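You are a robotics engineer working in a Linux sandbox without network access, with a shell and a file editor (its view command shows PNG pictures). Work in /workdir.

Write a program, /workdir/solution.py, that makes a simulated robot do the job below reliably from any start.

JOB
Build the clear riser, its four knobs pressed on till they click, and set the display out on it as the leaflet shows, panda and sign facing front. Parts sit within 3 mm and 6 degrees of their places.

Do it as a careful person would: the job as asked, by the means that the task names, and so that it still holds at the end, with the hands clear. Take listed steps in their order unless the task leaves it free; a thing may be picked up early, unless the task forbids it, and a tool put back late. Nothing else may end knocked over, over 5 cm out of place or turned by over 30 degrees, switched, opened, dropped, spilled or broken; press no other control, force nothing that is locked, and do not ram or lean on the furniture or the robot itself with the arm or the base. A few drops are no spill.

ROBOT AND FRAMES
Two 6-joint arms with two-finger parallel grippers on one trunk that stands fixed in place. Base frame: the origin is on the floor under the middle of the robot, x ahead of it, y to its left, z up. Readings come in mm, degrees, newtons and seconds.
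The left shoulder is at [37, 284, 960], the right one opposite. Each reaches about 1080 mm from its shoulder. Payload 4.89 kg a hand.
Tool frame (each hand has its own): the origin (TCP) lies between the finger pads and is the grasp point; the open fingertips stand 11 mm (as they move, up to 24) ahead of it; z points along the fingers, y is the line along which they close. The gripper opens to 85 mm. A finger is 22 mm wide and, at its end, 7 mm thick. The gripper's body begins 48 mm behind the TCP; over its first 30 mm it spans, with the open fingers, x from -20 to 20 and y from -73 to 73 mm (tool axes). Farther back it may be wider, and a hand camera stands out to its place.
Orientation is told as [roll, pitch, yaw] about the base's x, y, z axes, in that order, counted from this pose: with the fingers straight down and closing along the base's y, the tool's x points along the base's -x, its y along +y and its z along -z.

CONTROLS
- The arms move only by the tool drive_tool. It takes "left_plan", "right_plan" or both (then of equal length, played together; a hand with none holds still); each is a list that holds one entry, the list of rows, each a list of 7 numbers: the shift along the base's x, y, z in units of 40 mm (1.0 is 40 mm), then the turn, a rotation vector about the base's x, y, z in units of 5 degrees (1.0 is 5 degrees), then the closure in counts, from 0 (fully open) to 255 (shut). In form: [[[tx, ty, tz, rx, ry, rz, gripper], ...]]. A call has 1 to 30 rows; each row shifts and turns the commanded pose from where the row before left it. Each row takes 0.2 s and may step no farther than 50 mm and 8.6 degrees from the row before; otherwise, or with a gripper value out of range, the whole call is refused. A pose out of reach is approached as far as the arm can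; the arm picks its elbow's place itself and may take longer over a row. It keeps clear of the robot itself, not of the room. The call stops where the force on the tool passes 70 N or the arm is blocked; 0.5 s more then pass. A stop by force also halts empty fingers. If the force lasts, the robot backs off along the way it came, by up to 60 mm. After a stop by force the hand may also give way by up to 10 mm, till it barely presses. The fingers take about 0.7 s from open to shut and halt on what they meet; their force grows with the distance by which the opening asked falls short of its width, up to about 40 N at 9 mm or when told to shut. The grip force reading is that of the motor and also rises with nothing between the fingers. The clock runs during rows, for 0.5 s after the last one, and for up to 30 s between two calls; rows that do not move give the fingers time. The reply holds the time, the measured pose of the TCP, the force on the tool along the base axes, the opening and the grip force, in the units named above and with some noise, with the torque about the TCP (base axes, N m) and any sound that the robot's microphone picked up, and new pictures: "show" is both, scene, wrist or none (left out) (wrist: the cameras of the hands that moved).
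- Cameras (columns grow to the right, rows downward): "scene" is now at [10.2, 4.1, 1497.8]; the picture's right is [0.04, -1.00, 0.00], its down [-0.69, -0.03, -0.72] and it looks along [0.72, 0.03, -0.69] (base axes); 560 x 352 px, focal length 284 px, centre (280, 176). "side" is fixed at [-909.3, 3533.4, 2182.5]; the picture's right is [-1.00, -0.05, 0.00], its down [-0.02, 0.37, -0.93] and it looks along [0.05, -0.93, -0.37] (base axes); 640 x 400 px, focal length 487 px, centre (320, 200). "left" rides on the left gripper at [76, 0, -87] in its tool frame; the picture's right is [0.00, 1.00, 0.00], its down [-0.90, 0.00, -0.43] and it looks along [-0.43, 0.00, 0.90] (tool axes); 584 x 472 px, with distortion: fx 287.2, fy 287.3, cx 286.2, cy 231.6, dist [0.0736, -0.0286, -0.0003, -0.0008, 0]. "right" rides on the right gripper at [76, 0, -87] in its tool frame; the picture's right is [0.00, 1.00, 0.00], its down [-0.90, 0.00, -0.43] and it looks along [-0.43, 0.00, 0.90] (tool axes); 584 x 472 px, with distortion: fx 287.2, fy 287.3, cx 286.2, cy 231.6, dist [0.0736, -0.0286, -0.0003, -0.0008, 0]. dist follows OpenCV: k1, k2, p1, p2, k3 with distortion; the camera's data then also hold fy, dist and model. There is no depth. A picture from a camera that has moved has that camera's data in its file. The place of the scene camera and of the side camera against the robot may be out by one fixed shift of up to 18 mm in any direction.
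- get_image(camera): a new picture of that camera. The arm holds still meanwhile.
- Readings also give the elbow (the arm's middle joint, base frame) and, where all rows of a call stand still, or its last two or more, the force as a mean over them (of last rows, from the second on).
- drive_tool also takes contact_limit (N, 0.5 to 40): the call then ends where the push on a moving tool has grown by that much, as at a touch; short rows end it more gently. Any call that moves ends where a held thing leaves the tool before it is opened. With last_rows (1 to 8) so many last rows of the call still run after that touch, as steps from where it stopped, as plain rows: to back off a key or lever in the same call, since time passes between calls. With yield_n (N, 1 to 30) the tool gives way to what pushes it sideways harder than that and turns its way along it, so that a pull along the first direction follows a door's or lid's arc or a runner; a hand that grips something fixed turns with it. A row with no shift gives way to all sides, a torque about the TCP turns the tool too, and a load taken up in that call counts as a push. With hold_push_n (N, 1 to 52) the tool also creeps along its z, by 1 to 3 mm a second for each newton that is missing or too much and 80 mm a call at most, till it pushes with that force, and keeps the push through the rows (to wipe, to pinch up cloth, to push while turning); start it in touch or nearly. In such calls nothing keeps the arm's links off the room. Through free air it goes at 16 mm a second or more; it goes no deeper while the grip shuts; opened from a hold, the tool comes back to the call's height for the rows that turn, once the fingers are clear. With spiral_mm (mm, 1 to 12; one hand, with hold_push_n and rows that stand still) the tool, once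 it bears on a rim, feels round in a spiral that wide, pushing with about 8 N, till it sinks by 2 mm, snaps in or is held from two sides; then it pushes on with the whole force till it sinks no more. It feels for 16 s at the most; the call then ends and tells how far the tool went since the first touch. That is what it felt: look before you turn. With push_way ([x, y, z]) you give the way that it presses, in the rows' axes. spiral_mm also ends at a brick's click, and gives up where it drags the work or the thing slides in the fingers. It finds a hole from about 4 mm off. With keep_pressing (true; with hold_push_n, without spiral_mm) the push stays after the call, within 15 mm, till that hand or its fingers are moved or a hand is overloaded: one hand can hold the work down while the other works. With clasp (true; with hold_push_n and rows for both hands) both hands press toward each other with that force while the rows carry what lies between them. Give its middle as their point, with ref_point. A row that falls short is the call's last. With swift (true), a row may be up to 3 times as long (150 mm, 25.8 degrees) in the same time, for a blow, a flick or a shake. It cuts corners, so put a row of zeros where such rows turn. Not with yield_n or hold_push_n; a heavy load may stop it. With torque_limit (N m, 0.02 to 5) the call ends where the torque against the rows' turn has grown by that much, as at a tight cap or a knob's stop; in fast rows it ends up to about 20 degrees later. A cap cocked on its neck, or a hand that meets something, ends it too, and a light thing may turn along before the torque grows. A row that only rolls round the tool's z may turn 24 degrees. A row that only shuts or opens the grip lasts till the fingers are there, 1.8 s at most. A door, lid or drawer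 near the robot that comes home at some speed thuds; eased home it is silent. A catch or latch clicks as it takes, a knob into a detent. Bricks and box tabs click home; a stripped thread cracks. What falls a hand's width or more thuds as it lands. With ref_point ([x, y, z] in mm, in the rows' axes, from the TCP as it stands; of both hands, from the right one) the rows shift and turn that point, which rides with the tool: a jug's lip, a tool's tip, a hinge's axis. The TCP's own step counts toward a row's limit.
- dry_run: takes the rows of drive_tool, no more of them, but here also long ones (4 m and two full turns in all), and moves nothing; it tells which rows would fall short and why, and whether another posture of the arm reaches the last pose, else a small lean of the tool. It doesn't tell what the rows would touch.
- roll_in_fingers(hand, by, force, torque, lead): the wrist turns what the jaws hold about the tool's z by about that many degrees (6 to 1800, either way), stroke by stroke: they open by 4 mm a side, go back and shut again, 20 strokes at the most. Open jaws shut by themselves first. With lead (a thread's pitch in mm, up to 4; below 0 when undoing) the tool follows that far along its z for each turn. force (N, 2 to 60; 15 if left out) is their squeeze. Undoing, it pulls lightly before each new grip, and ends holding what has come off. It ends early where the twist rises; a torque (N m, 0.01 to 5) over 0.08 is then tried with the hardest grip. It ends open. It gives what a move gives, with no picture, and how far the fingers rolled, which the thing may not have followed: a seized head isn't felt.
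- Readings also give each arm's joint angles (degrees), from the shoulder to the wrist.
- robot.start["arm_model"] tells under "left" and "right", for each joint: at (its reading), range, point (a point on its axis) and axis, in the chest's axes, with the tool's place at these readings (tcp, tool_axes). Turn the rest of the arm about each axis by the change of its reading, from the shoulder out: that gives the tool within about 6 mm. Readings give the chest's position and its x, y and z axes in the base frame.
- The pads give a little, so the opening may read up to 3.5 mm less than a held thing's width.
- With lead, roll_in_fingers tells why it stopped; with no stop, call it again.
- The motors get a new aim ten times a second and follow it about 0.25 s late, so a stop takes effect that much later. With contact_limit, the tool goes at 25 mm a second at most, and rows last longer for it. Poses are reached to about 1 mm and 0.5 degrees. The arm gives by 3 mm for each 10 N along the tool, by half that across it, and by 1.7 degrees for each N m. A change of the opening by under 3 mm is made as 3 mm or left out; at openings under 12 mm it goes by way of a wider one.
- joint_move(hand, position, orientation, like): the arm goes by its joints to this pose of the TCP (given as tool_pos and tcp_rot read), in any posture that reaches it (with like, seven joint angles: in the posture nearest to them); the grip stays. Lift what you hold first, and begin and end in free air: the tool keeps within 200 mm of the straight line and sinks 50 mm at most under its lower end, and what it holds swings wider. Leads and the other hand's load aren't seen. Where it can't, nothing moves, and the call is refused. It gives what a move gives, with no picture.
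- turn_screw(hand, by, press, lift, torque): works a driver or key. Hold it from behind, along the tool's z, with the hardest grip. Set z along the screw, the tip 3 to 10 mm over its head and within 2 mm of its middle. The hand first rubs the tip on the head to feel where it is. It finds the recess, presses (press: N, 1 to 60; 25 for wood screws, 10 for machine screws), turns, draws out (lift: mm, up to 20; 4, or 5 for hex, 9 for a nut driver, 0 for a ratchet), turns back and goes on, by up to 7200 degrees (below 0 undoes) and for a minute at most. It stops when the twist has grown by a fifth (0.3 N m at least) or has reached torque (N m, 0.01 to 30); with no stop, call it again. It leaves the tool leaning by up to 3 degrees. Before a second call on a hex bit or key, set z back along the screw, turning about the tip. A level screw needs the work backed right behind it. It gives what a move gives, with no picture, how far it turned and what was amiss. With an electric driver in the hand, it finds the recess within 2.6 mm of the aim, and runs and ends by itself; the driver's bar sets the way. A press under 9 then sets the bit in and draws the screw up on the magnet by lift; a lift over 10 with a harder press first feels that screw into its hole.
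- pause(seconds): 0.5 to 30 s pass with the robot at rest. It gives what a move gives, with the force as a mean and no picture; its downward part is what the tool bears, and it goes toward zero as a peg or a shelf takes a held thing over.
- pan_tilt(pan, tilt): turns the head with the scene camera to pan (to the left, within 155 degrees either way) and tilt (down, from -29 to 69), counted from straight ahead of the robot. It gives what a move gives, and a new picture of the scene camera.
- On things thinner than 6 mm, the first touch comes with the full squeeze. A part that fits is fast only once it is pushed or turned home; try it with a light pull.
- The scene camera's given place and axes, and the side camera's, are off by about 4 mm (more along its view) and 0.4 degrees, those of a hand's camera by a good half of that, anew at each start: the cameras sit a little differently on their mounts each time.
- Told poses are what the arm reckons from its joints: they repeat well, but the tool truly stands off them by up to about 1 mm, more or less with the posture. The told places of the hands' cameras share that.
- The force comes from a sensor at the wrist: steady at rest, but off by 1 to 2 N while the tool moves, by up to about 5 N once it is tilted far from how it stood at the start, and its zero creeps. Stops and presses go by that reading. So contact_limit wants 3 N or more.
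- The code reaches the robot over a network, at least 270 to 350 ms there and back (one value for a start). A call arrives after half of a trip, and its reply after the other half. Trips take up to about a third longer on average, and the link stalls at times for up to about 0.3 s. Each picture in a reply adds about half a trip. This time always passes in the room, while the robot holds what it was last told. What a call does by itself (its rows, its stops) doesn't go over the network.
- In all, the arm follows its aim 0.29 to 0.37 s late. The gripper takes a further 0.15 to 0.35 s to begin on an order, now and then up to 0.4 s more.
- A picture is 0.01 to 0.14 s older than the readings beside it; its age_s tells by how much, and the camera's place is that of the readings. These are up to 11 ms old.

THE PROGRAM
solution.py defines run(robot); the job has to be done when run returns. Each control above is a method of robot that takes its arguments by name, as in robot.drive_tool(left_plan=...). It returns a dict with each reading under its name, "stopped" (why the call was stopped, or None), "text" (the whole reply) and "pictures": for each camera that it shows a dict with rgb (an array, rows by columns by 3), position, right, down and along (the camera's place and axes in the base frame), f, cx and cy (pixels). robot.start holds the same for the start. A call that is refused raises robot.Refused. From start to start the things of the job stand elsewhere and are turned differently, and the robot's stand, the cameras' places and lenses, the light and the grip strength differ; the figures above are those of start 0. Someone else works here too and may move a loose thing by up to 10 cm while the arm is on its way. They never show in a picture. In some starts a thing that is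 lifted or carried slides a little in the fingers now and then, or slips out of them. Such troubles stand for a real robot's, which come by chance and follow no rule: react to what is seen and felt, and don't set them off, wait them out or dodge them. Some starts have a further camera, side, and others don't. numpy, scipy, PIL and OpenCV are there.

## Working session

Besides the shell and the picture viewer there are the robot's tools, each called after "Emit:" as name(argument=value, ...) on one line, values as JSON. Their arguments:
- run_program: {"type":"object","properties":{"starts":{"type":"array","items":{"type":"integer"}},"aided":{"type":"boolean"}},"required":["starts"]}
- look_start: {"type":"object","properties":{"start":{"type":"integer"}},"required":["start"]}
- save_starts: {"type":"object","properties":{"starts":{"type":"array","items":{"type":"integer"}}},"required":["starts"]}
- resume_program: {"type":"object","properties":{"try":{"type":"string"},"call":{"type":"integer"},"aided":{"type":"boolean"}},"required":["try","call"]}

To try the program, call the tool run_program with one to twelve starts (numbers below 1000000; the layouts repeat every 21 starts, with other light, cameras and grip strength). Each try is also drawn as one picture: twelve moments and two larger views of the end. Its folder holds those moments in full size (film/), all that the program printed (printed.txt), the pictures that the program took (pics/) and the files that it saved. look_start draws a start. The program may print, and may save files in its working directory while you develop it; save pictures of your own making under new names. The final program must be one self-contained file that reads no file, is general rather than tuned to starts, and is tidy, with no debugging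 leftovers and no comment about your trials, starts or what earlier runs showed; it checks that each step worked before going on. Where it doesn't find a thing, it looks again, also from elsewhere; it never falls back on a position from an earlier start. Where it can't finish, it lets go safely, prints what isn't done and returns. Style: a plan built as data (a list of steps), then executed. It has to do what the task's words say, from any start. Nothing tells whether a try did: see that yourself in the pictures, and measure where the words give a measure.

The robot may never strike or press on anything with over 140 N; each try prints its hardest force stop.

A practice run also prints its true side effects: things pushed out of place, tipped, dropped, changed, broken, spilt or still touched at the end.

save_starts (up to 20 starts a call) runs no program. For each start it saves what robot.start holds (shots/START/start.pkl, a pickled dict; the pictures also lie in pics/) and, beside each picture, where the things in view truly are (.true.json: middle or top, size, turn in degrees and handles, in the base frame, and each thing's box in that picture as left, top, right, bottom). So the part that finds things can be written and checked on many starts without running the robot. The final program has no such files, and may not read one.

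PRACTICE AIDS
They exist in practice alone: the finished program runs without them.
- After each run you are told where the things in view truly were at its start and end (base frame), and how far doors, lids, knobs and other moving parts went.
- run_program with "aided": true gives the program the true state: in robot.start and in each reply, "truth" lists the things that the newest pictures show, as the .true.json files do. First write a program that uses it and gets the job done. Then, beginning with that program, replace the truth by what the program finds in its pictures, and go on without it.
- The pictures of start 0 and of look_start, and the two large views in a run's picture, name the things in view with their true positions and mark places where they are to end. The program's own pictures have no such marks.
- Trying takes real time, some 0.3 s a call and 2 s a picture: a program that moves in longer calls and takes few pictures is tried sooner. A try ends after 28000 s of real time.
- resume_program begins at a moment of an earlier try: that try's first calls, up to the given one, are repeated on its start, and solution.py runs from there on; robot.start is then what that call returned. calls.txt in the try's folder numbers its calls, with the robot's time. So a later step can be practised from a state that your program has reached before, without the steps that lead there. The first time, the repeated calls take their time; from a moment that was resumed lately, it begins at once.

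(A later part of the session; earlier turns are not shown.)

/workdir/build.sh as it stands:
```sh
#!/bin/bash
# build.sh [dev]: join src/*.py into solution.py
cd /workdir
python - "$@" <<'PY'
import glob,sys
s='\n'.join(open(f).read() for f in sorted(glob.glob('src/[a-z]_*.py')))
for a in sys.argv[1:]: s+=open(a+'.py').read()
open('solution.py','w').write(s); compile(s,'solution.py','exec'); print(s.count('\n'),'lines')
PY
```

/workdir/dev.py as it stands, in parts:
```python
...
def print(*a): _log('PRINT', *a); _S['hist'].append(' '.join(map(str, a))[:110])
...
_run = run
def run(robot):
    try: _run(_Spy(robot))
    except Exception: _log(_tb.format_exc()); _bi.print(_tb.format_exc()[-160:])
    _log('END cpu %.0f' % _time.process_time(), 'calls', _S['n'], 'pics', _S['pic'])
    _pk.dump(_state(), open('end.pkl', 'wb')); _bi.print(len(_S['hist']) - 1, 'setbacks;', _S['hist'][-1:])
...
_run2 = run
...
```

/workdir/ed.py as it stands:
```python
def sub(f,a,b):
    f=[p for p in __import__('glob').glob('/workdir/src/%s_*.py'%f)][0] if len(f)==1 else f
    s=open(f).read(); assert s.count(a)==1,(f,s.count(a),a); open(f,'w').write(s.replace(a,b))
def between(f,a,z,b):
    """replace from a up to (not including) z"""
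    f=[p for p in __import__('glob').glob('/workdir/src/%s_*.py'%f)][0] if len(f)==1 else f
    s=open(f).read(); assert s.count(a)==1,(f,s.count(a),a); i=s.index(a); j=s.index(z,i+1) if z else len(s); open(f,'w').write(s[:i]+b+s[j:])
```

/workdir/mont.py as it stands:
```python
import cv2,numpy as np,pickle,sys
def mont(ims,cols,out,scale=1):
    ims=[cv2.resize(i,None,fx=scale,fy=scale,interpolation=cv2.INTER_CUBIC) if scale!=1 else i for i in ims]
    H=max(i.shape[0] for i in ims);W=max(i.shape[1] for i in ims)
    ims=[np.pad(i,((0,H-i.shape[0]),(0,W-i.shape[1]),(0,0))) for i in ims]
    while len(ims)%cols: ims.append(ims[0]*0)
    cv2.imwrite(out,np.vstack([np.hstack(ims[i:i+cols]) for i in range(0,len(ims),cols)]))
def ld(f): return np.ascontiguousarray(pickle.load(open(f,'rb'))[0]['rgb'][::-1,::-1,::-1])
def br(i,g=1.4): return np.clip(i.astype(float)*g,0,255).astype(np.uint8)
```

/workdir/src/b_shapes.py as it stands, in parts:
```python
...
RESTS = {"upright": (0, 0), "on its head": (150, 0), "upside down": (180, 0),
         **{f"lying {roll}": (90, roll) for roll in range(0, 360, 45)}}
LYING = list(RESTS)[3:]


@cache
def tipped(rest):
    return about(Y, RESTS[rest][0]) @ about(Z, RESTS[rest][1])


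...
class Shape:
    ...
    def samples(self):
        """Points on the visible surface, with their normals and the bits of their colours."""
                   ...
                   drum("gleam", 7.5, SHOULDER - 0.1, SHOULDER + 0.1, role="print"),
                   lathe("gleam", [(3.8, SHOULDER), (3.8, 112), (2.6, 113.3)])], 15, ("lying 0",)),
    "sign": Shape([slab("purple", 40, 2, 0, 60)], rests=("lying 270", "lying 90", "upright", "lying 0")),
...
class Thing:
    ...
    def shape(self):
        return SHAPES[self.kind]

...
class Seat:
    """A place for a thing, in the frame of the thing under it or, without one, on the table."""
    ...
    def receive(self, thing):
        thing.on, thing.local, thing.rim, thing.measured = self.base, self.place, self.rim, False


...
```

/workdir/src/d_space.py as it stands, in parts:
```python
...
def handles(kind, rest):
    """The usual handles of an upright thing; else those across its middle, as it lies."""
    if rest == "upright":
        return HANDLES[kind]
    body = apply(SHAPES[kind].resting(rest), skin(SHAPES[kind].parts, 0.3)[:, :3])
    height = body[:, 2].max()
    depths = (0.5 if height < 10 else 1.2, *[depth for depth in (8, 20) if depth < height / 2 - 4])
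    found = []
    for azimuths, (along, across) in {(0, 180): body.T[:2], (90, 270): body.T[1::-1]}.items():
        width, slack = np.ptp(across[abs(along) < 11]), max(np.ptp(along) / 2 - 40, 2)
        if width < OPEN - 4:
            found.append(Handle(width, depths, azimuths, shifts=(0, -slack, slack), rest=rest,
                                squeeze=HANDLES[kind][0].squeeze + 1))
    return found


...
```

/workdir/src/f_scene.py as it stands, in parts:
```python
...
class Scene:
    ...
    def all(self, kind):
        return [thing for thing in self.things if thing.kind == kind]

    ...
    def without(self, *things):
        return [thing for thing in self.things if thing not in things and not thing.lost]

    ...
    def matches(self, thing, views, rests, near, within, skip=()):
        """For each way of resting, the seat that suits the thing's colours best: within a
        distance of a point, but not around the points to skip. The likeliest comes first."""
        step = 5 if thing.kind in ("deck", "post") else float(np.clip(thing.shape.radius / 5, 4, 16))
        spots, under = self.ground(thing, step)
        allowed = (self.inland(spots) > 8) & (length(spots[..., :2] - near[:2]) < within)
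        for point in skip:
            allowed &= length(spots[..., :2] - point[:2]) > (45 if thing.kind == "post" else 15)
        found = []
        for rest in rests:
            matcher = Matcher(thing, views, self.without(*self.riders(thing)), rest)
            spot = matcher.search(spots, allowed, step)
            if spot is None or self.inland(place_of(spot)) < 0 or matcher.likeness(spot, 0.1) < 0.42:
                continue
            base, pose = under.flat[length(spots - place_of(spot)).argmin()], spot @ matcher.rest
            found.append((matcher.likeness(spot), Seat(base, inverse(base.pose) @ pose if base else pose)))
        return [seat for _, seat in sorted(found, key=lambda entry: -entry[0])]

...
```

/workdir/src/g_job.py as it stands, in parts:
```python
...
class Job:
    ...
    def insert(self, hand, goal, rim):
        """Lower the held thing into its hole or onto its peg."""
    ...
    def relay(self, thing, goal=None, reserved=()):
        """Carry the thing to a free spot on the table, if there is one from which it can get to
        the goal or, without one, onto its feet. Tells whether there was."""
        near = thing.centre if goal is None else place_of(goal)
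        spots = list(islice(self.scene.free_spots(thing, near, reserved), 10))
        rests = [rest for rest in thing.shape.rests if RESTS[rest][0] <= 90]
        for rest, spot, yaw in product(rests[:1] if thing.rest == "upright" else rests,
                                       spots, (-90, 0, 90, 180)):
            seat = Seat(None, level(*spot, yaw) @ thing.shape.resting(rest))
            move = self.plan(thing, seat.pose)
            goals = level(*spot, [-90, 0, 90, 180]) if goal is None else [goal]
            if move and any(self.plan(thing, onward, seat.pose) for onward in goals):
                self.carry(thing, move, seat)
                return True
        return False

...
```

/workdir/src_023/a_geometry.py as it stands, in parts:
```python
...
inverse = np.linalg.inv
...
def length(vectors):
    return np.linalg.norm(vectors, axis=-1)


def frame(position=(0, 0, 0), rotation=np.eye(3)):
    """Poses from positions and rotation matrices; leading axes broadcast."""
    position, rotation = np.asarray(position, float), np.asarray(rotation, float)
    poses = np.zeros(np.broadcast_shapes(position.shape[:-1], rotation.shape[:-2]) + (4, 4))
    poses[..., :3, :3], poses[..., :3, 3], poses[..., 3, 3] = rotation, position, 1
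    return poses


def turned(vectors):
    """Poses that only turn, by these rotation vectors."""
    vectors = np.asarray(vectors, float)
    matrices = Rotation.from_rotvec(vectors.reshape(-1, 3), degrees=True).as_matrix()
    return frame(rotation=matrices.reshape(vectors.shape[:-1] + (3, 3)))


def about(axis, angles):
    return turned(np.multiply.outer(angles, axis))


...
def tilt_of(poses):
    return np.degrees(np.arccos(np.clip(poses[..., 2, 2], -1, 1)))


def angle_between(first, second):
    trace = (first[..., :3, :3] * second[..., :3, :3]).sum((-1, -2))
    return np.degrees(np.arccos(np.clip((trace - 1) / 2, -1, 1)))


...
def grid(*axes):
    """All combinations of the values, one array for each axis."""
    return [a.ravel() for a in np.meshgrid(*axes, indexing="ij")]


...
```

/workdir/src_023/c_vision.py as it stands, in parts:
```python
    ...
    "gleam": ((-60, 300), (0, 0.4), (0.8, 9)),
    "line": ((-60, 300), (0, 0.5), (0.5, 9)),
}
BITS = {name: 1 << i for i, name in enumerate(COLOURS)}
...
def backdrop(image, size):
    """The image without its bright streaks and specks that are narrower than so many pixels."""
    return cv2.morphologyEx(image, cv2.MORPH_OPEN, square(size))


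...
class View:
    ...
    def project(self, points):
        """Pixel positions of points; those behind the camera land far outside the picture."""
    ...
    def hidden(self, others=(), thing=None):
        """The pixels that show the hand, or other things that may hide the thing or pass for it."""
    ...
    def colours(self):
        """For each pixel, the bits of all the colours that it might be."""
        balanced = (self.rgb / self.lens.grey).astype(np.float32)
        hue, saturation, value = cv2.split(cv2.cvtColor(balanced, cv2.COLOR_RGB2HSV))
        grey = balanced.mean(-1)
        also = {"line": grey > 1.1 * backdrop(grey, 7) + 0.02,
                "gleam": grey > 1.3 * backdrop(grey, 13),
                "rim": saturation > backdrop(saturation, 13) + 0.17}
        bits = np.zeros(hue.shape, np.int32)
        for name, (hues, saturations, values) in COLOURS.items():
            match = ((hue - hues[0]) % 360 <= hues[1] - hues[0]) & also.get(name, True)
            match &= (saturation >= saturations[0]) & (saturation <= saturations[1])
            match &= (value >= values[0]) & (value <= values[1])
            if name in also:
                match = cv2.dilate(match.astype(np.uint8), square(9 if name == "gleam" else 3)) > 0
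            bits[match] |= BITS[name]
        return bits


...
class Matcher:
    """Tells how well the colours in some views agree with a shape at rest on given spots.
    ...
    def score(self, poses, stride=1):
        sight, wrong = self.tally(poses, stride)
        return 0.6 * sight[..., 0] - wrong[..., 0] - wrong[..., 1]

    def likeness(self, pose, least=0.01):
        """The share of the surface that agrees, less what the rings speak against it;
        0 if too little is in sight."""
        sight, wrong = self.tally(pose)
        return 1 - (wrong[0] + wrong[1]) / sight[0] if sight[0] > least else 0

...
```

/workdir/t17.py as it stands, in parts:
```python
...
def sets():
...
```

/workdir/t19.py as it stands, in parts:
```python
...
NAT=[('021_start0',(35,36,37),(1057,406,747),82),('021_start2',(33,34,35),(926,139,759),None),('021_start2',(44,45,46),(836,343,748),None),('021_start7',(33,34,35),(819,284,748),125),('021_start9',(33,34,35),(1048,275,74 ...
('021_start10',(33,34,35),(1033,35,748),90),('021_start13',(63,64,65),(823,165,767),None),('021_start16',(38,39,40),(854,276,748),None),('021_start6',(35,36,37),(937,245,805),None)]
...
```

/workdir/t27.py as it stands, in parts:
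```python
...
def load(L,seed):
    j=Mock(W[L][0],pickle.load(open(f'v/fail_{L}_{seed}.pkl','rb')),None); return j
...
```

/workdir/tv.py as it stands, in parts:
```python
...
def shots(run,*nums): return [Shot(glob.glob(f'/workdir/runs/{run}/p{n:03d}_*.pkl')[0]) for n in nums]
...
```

```bash
cd /workdir && cat > /tmp/e.py <<'E'
import sys; sys.path.insert(0,'/workdir')
from ed import *
sub('b','''LYING = list(RESTS)[3:]
''','''LYING = list(RESTS)[3:]
PROPPED = 73                # the tilt of a post that lies with one end on the plinth or the rack
''')
sub('b','''        if rest == "upright":
            return frame()
        poses = turned(np.transpose(grid(*[np.arange(-12, 13)] * 2, 0))) @ tipped(rest)
        below = poses[:, 2, :3] @ (self.samples[0].mean(0) - self.points).T
        pose = poses[(below.max(1) + 0.03 * angle_between(poses, tipped(rest))).argmin()]
        pose = pose @ frame(-self.middle)
''','''        if rest == "upright":
            return frame()
        pose = about(Y, PROPPED)
        if rest != "propped":
            poses = turned(np.transpose(grid(*[np.arange(-12, 13)] * 2, 0))) @ tipped(rest)
            below = poses[:, 2, :3] @ (self.samples[0].mean(0) - self.points).T
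            pose = poses[(below.max(1) + 0.03 * angle_between(poses, tipped(rest))).argmin()]
        pose = pose @ frame(-self.middle)
''')
sub('b','''15, ("lying 0",)),''','''15,
                  ("lying 0", "propped")),''')
sub('g','''        rests = [rest for rest in thing.shape.rests if RESTS[rest][0] <= 90]
''','''        rests = [rest for rest in thing.shape.rests if rest in ("upright", *LYING)]
''')
E
python /tmp/e.py; cat > t28.py <<'E'
from t19 import *
EXTRA=[('023_start23',(34,35,36),(905,153,764),None),('023_start15',(61,62,63),(779,-168,758),None)]
for run,ns,c,az in EXTRA+NAT+[(r,n[:3],c,a) for r,n,c,a in sets()][::2]:
    S=shots(run,*ns); V=[s.view for s in S]; sc=S[-1].scene; c=np.array(c,float)
    lost=[t for t in sc.all('post') if t.lost]; t=lost[0] if lost else min(sc.all('post'),key=lambda t:length(t.centre-c)); t.lost=True
    last=t.centre; out=''; t0=time.time()
    for s in sc.matches(t,V,t.shape.rests,last,220):
        s.receive(t); m=Matcher(t,V,sc.without(t),'lying 0' if tilt_of(t.pose)>85 else 'propped'); spot=t.pose@inverse(m.rest)
        out+=' | t%.0f e%s like %.2f sc %.2f'%(tilt_of(t.pose),(t.centre-c).round().astype(int),m.likeness(spot),m.score(spot))
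    print(run[1:],out,'%.1fs'%(time.time()-t0))
E
python t28.py
```

```text
23_start23  | t73 e[141  18  -4] like 0.76 sc 0.05 | t90 e[145  67 -16] like 0.73 sc 0.05 2.3s
23_start15  | t73 e[ 0 -3  2] like 0.56 sc 0.09 | t90 e[-164  112   -6] like 0.54 sc 0.07 2.1s
21_start0  | t73 e[-10  -4  13] like 0.85 sc 0.19 | t90 e[-3 -1  0] like 0.83 sc 0.20 1.5s
21_start2  | t90 e[127  63 -12] like 0.79 sc 0.04 | t73 e[2 3 1] like 0.52 sc 0.07 1.8s
21_start2  | t90 e[-1  3  0] like 0.86 sc 0.27 | t73 e[-12   1  12] like 0.63 sc 0.13 1.6s
21_start7  | t90 e[1 1 0] like 0.92 sc 0.30 | t73 e[ 0 -2 12] like 0.70 sc 0.16 2.0s
21_start9  | t73 e[-11 -12  13] like 0.85 sc 0.19 | t90 e[-2 -8  0] like 0.82 sc 0.21 1.6s
21_start10  | t73 e[ 3 20 12] like 0.77 sc 0.20 | t90 e[10 -5  0] like 0.66 sc 0.15 1.8s
21_start13  | t90 e[0 3 0] like 0.91 sc 0.25 | t73 e[ 2  1 -7] like 0.77 sc 0.18 2.1s
21_start16  | t90 e[-1  1  0] like 0.92 sc 0.31 | t73 e[-2  2 12] like 0.81 sc 0.24 1.3s
21_start6  | t73 e[ 70 -12 -45] like 0.86 sc 0.22 | t90 e[ 79 -29 -58] like 0.82 sc 0.23 2.1s
22_start0  | t73 e[-7 -1 12] like 0.77 sc 0.22 | t90 e[-2 -1  0] like 0.75 sc 0.21 1.6s
22_start10  | t90 e[ 1 -1  0] like 0.87 sc 0.27 | t73 e[-6 -1 12] like 0.78 sc 0.22 1.6s
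22_start2  | t90 e[1 2 0] like 0.86 sc 0.26 | t73 e[-4  1 13] like 0.69 sc 0.17 1.6s
22_start2  | t90 e[-2  1  0] like 0.83 sc 0.27 | t73 e[-1 -1 12] like 0.64 sc 0.14 1.4s
22_start6  | t90 e[-2 -1  0] like 0.75 sc 0.21 | t73 e[-5 -4 13] like 0.60 sc 0.11 1.5s
22_start7  | t90 e[ 2 -1  0] like 0.92 sc 0.30 | t73 e[-5 -3 13] like 0.79 sc 0.23 1.4s
22_start9  | t90 e[1 3 0] like 0.93 sc 0.32 | t73 e[ 0  8 12] like 0.72 sc 0.19 1.5s
22_start9  | t90 e[-1  2  0] like 0.72 sc 0.19 | t73 e[-8  0 13] like 0.65 sc 0.15 1.8s
```

```bash
cd /workdir && cat > /tmp/e.py <<'E'
import sys; sys.path.insert(0,'/workdir')
from ed import *
sub('f','found.append((matcher.likeness(spot), Seat(','found.append((matcher.score(spot), Seat(')
E
python /tmp/e.py; cat > t29.py <<'E'
from tv import *
ims=[]
for run,ns,c in (('023_start23',(34,35,36),(905,153,764)),('021_start2',(33,34,35),(926,139,759))):
  S=shots(run,*ns); sc=S[-1].scene; t=[t for t in sc.all('post') if t.lost][0]
  for s in S:
    v=s.view; u=v.project(np.array([c],float))[0].round().astype(int); im=br(v.picture['rgb'][...,::-1],1.2).copy(); g=(v.colours&BITS['gleam'])>0; h=v.hidden(sc.without(t),t)
    im2=im.copy(); im2[g]=im2[g]*.5+np.array([128,0,128]); im2[h]=im2[h]*.3
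    f=lambda a:cv2.resize(cv2.getRectSubPix(a,(130,130),tuple(map(float,u)))[::-1,::-1],None,fx=2,fy=2)
    ims.append(np.vstack([f(im),f(im2)]))
mont(ims,6,'v/a.png')
E
python t29.py
```

```text
(no output)
```

View /workdir/v/a.png

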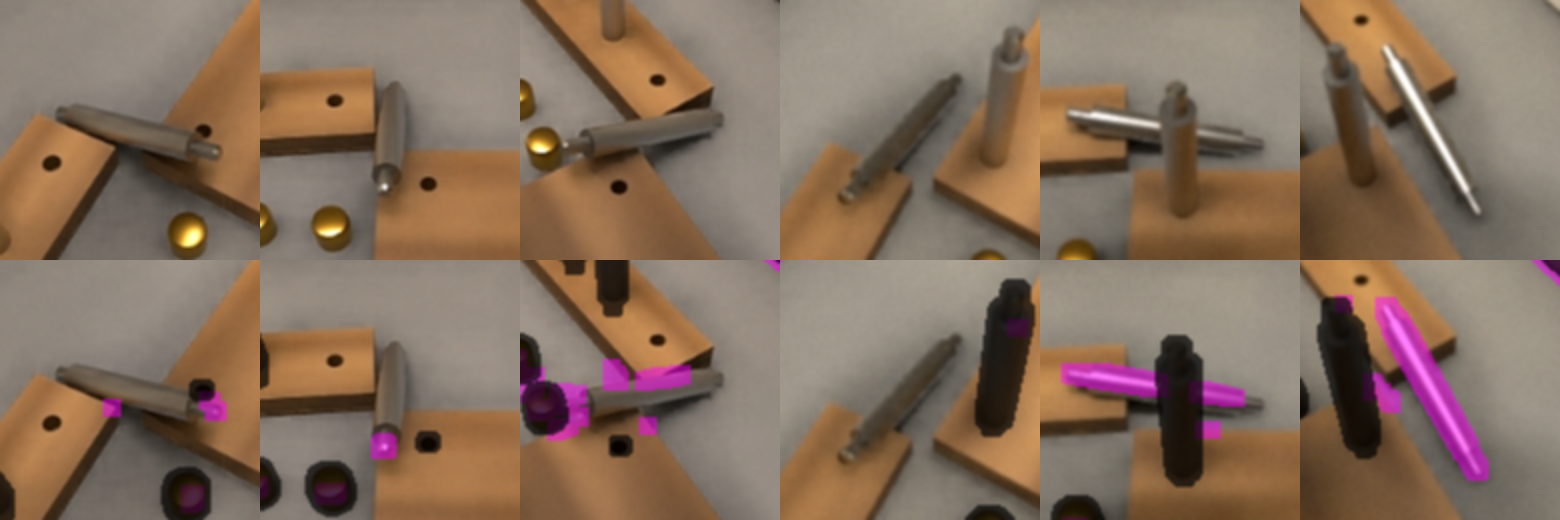

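```bash
cd /workdir && cp -r src /tmp/src_b && cat > /tmp/e.py <<'E'
import sys; sys.path.insert(0,'/workdir')
from ed import *
sub('c','''    "line": ((-60''','''    "steel": ((-60, 300), (0, 0.3), (0.25, 0.9)),
    "line": ((-60''')
sub('c','''                "rim": saturation >''','''                "steel": grey < -0.85 * backdrop(-grey, 21),
                "rim": saturation >''')
s=open('src/b_shapes.py').read().replace('"gleam"','"gleam steel"'); open('src/b_shapes.py','w').write(s)
E
python /tmp/e.py; python t28.py;  cat /tmp/m1.txt /tmp/m2.txt | cut -c1-220 | grep -v " ok 20 moved [a-z ]* [0-9]*s"
```

```text
23_start23  | t90 e[138  78 -16] like 0.82 sc 0.12 | t73 e[120  88  -4] like 0.67 sc 0.11 1.8s
23_start15  | t73 e[ 0 -3  2] like 0.84 sc 0.26 | t90 e[-164  112   -6] like 0.54 sc 0.07 2.1s
21_start0  | t73 e[-16 -19  13] like 0.83 sc 0.23 | t90 e[ -7 -26   0] like 0.79 sc 0.22 2.3s
21_start2  | t73 e[1 1 1] like 0.76 sc 0.20 | t90 e[118 103 -12] like 0.77 sc 0.09 1.8s
21_start2  | t90 e[ 1 -1  0] like 0.69 sc 0.17 | t73 e[  90 -209   12] like 0.73 sc 0.14 1.9s
21_start7  | t73 e[ 1 -5 12] like 0.64 sc 0.13 | t90 e[210 -69   0] like 0.75 sc 0.13 2.0s
21_start9  | t73 e[-17  19  13] like 0.86 sc 0.24 | t90 e[ -3 -14   0] like 0.78 sc 0.21 2.2s
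21_start10  | t73 e[-10  17  12] like 0.78 sc 0.22 | t90 e[ 11 143   0] like 0.63 sc 0.13 2.2s
21_start13  | t90 e[0 1 0] like 0.90 sc 0.25 | t73 e[ 0  1 -7] like 0.80 sc 0.19 2.2s
21_start16  | t90 e[171 -18   0] like 0.81 sc 0.12 | t73 e[162 -16  12] like 0.78 sc 0.10 2.0s
21_start6  | t90 e[ 79 -21 -58] like 0.86 sc 0.24 | t73 e[ 70 -12 -45] like 0.83 sc 0.20 2.2s
22_start0  | t73 e[-9 -2 12] like 0.74 sc 0.20 | t90 e[ 1 -3  0] like 0.71 sc 0.18 2.0s
22_start10  | t73 e[-1  4 12] like 0.71 sc 0.17 | t90 e[-1 -4  0] like 0.58 sc 0.11 1.3s
22_start2  | t90 e[1 1 0] like 0.69 sc 0.18 | t73 e[-3  2 13] like 0.68 sc 0.16 2.2s
22_start2  | t90 e[1 1 0] like 0.66 sc 0.16 | t73 e[ 4  2 12] like 0.60 sc 0.12 1.0s
22_start6  | t90 e[-2  0  0] like 0.68 sc 0.17 | t73 e[ 5  1 13] like 0.60 sc 0.11 1.6s
22_start7  | t73 e[-7 -5 13] like 0.83 sc 0.25 | t90 e[ 2 -1  0] like 0.78 sc 0.22 2.2s
22_start9  | t90 e[1 4 0] like 0.72 sc 0.20 | t73 e[-1  5 12] like 0.73 sc 0.19 2.2s
22_start9  | t90 e[220 -24   0] like 0.81 sc 0.13 | t73 e[-16  -6  13] like 0.59 sc 0.11 1.7s
2 1 ok 21 moved knob; red tub [1132 -289]>[800 260] 30s
3 1 ok 20 moved knob; green tub c24 26s
2 4 ok 21 moved yellow tin; red tub [1132 -289]>[800 240] 30s
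```

```bash
cd /workdir && cp /tmp/src_b/* src/ && cat > /tmp/e.py <<'E'
import sys; sys.path.insert(0,'/workdir')
from ed import *
s=open('dev.py').read()
s=s.replace("def run(robot):\n    _run2(robot)\n","def run(robot):\n    _run2(robot)\n")
E
python t28.py | cut -c1-60 | paste - - | head -12; sleep 420; cat /tmp/m1.txt /tmp/m2.txt | cut -c1-220 | grep -v " ok 20 moved [a-z ]* [0-9]*s"; wc -l /tmp/m?.txt
```

```text
23_start23  | t90 e[145  67 -16] like 0.73 sc 0.05 | t73 e[1	23_start15  | t73 e[ 0 -3  2] like 0.56 sc 0.09 | t90 e[-164
21_start0  | t90 e[-3 -1  0] like 0.83 sc 0.20 | t73 e[-10  	21_start2  | t73 e[2 3 1] like 0.52 sc 0.07 | t90 e[127  63 
21_start2  | t90 e[-1  3  0] like 0.86 sc 0.27 | t73 e[-12  	21_start7  | t90 e[1 1 0] like 0.92 sc 0.30 | t73 e[ 0 -2 12
21_start9  | t90 e[-2 -8  0] like 0.82 sc 0.21 | t73 e[-11 -	21_start10  | t73 e[ 3 20 12] like 0.77 sc 0.20 | t90 e[10 -
21_start13  | t90 e[0 3 0] like 0.91 sc 0.25 | t73 e[ 2  1 -	21_start16  | t90 e[-1  1  0] like 0.92 sc 0.31 | t73 e[-2  
21_start6  | t90 e[ 79 -29 -58] like 0.82 sc 0.23 | t73 e[ 7	22_start0  | t73 e[-7 -1 12] like 0.77 sc 0.22 | t90 e[-2 -1
22_start10  | t90 e[ 1 -1  0] like 0.87 sc 0.27 | t73 e[-6 -	22_start2  | t90 e[1 2 0] like 0.86 sc 0.26 | t73 e[-4  1 13
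22_start2  | t90 e[-2  1  0] like 0.83 sc 0.27 | t73 e[-1 -1	22_start6  | t90 e[-2 -1  0] like 0.75 sc 0.21 | t73 e[-5 -4
22_start7  | t90 e[ 2 -1  0] like 0.92 sc 0.30 | t73 e[-5 -3	22_start9  | t90 e[1 3 0] like 0.93 sc 0.32 | t73 e[ 0  8 12
22_start9  | t90 e[-1  2  0] like 0.72 sc 0.19 | t73 e[-8  0	
2 1 ok 21 moved knob; red tub [1132 -289]>[800 260] 30s
3 1 ok 20 moved knob; green tub c24 26s
9 1 ok 21 red tub [1028   32]>[ 770 -350]; moved panda 37s
13 1 ok 22 truffle [ 601 -108]>[ 760 -200]; truffle [ 760 -200]>[ 660 -290]; moved green tub 36s
14 1 ok 21 moved knob; panda [1018 -432]>[ 810 -250] 26s
15 1 ok 20 moved knob; green tub c23 25s
16 1 ok 21 blue tin [787 120]>[830 280]; moved red tub 28s
17 1 ok 21 moved yellow tin; red tub [1047 -165]>[730 330] 29s
18 1 ok 22 moved green tub; green tub [943 -86]>[ 650 -380]; blue tin [883 255]>[780 330] 29s
2 4 ok 21 moved yellow tin; red tub [1132 -289]>[800 240] 30s
13 4 ok 22 truffle [ 601 -108]>[ 720 -200]; moved blue tin; blue tin [787 119]>[820 280] 31s
15 4 ok 21 moved green tub; green tub [974 -89]>[650 290] 31s
16 4 ok 21 blue tin [794 131]>[820 290]; moved truffle 28s
17 4 ok 21 green tub [1024  -15]>[ 870 -380]; moved red tub 37s
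18 4 ok 22 green tub [930 -57]>[760 300]; dish [ 898 -176]>[ 650 -380]; moved truffle 28s
  20 /tmp/m1.txt
  20 /tmp/m2.txt
  40 total
```

```bash
cd /workdir && grep -h "discover truffle" runs/*_start13/log.txt | head -12 | cut -c1-110; python - <<'E'
import glob,json
for f in sorted(glob.glob('/workdir/shots/13/*.true.json')+glob.glob('/workdir/shots/13/*/*.true.json'))[:4]:
    T=json.load(open(f)); T=T if isinstance(T,list) else T.get('things',T)
    print(f,[ (o['name'],o['centre']) for o in T if 'truffle' in o['name']])
E
pgrep -fa mock.py; wc -l /tmp/m?.txt; ./build.sh dev
```

```text
  27.6   discover truffle True upright like 0.72 [ 751.5 -392.5  740. ] 0.0  0.2s
  27.6   discover truffle True upright like 0.74 [ 603.2 -108.6  740. ] 0.0  0.2s
  27.6   discover truffle True upright like 0.67 [ 952.6 -471.8  740. ] 0.0  0.2s
  26.9   discover truffle True upright like 0.74 [ 751.6 -392.8  740. ] 0.0  0.2s
  26.9   discover truffle True upright like 0.74 [ 603.3 -108.7  740. ] 0.0  0.2s
  26.9   discover truffle True upright like 0.67 [ 952.8 -472.2  740. ] 0.0  0.1s
  26.9   discover truffle True upright like 0.74 [ 751.3 -392.6  740. ] 0.0  0.2s
  26.9   discover truffle True upright like 0.73 [ 603.4 -109.   740. ] 0.0  0.2s
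  26.9   discover truffle True upright like 0.68 [ 952.8 -472.2  740. ] 0.0  0.1s
 151.2   discover truffle True lying 0 like 0.76 [ 794.7 -116.4  750.8] 21.9 err [-0.3  0.2  0.8] yaw -0.0 til
 236.9   discover truffle True lying 0 like 0.76 [ 794.9 -113.9  750.8] 14.3 err [0.3 0.5 0.8] yaw 0.0 tilt 90
/workdir/shots/13/pics/000_left.true.json [('foil truffle', [950.0, -472.0, 750.0]), ('foil truffle', [601.0, -108.0, 750.0]), ('foil truffle', [749.0, -393.0, 750.0])]
/workdir/shots/13/pics/000_right.true.json [('foil truffle', [950.0, -472.0, 750.0]), ('foil truffle', [601.0, -108.0, 750.0]), ('foil truffle', [749.0, -393.0, 750.0])]
/workdir/shots/13/pics/000_scene.true.json [('foil truffle', [950.0, -472.0, 750.0]), ('foil truffle', [601.0, -108.0, 750.0]), ('foil truffle', [749.0, -393.0, 750.0])]
/workdir/shots/13/pics/000_side.true.json [('foil truffle', [950.0, -472.0, 750.0]), ('foil truffle', [601.0, -108.0, 750.0]), ('foil truffle', [749.0, -393.0, 750.0])]
  49 /tmp/m1.txt
  49 /tmp/m2.txt
  98 total
2101 lines
```

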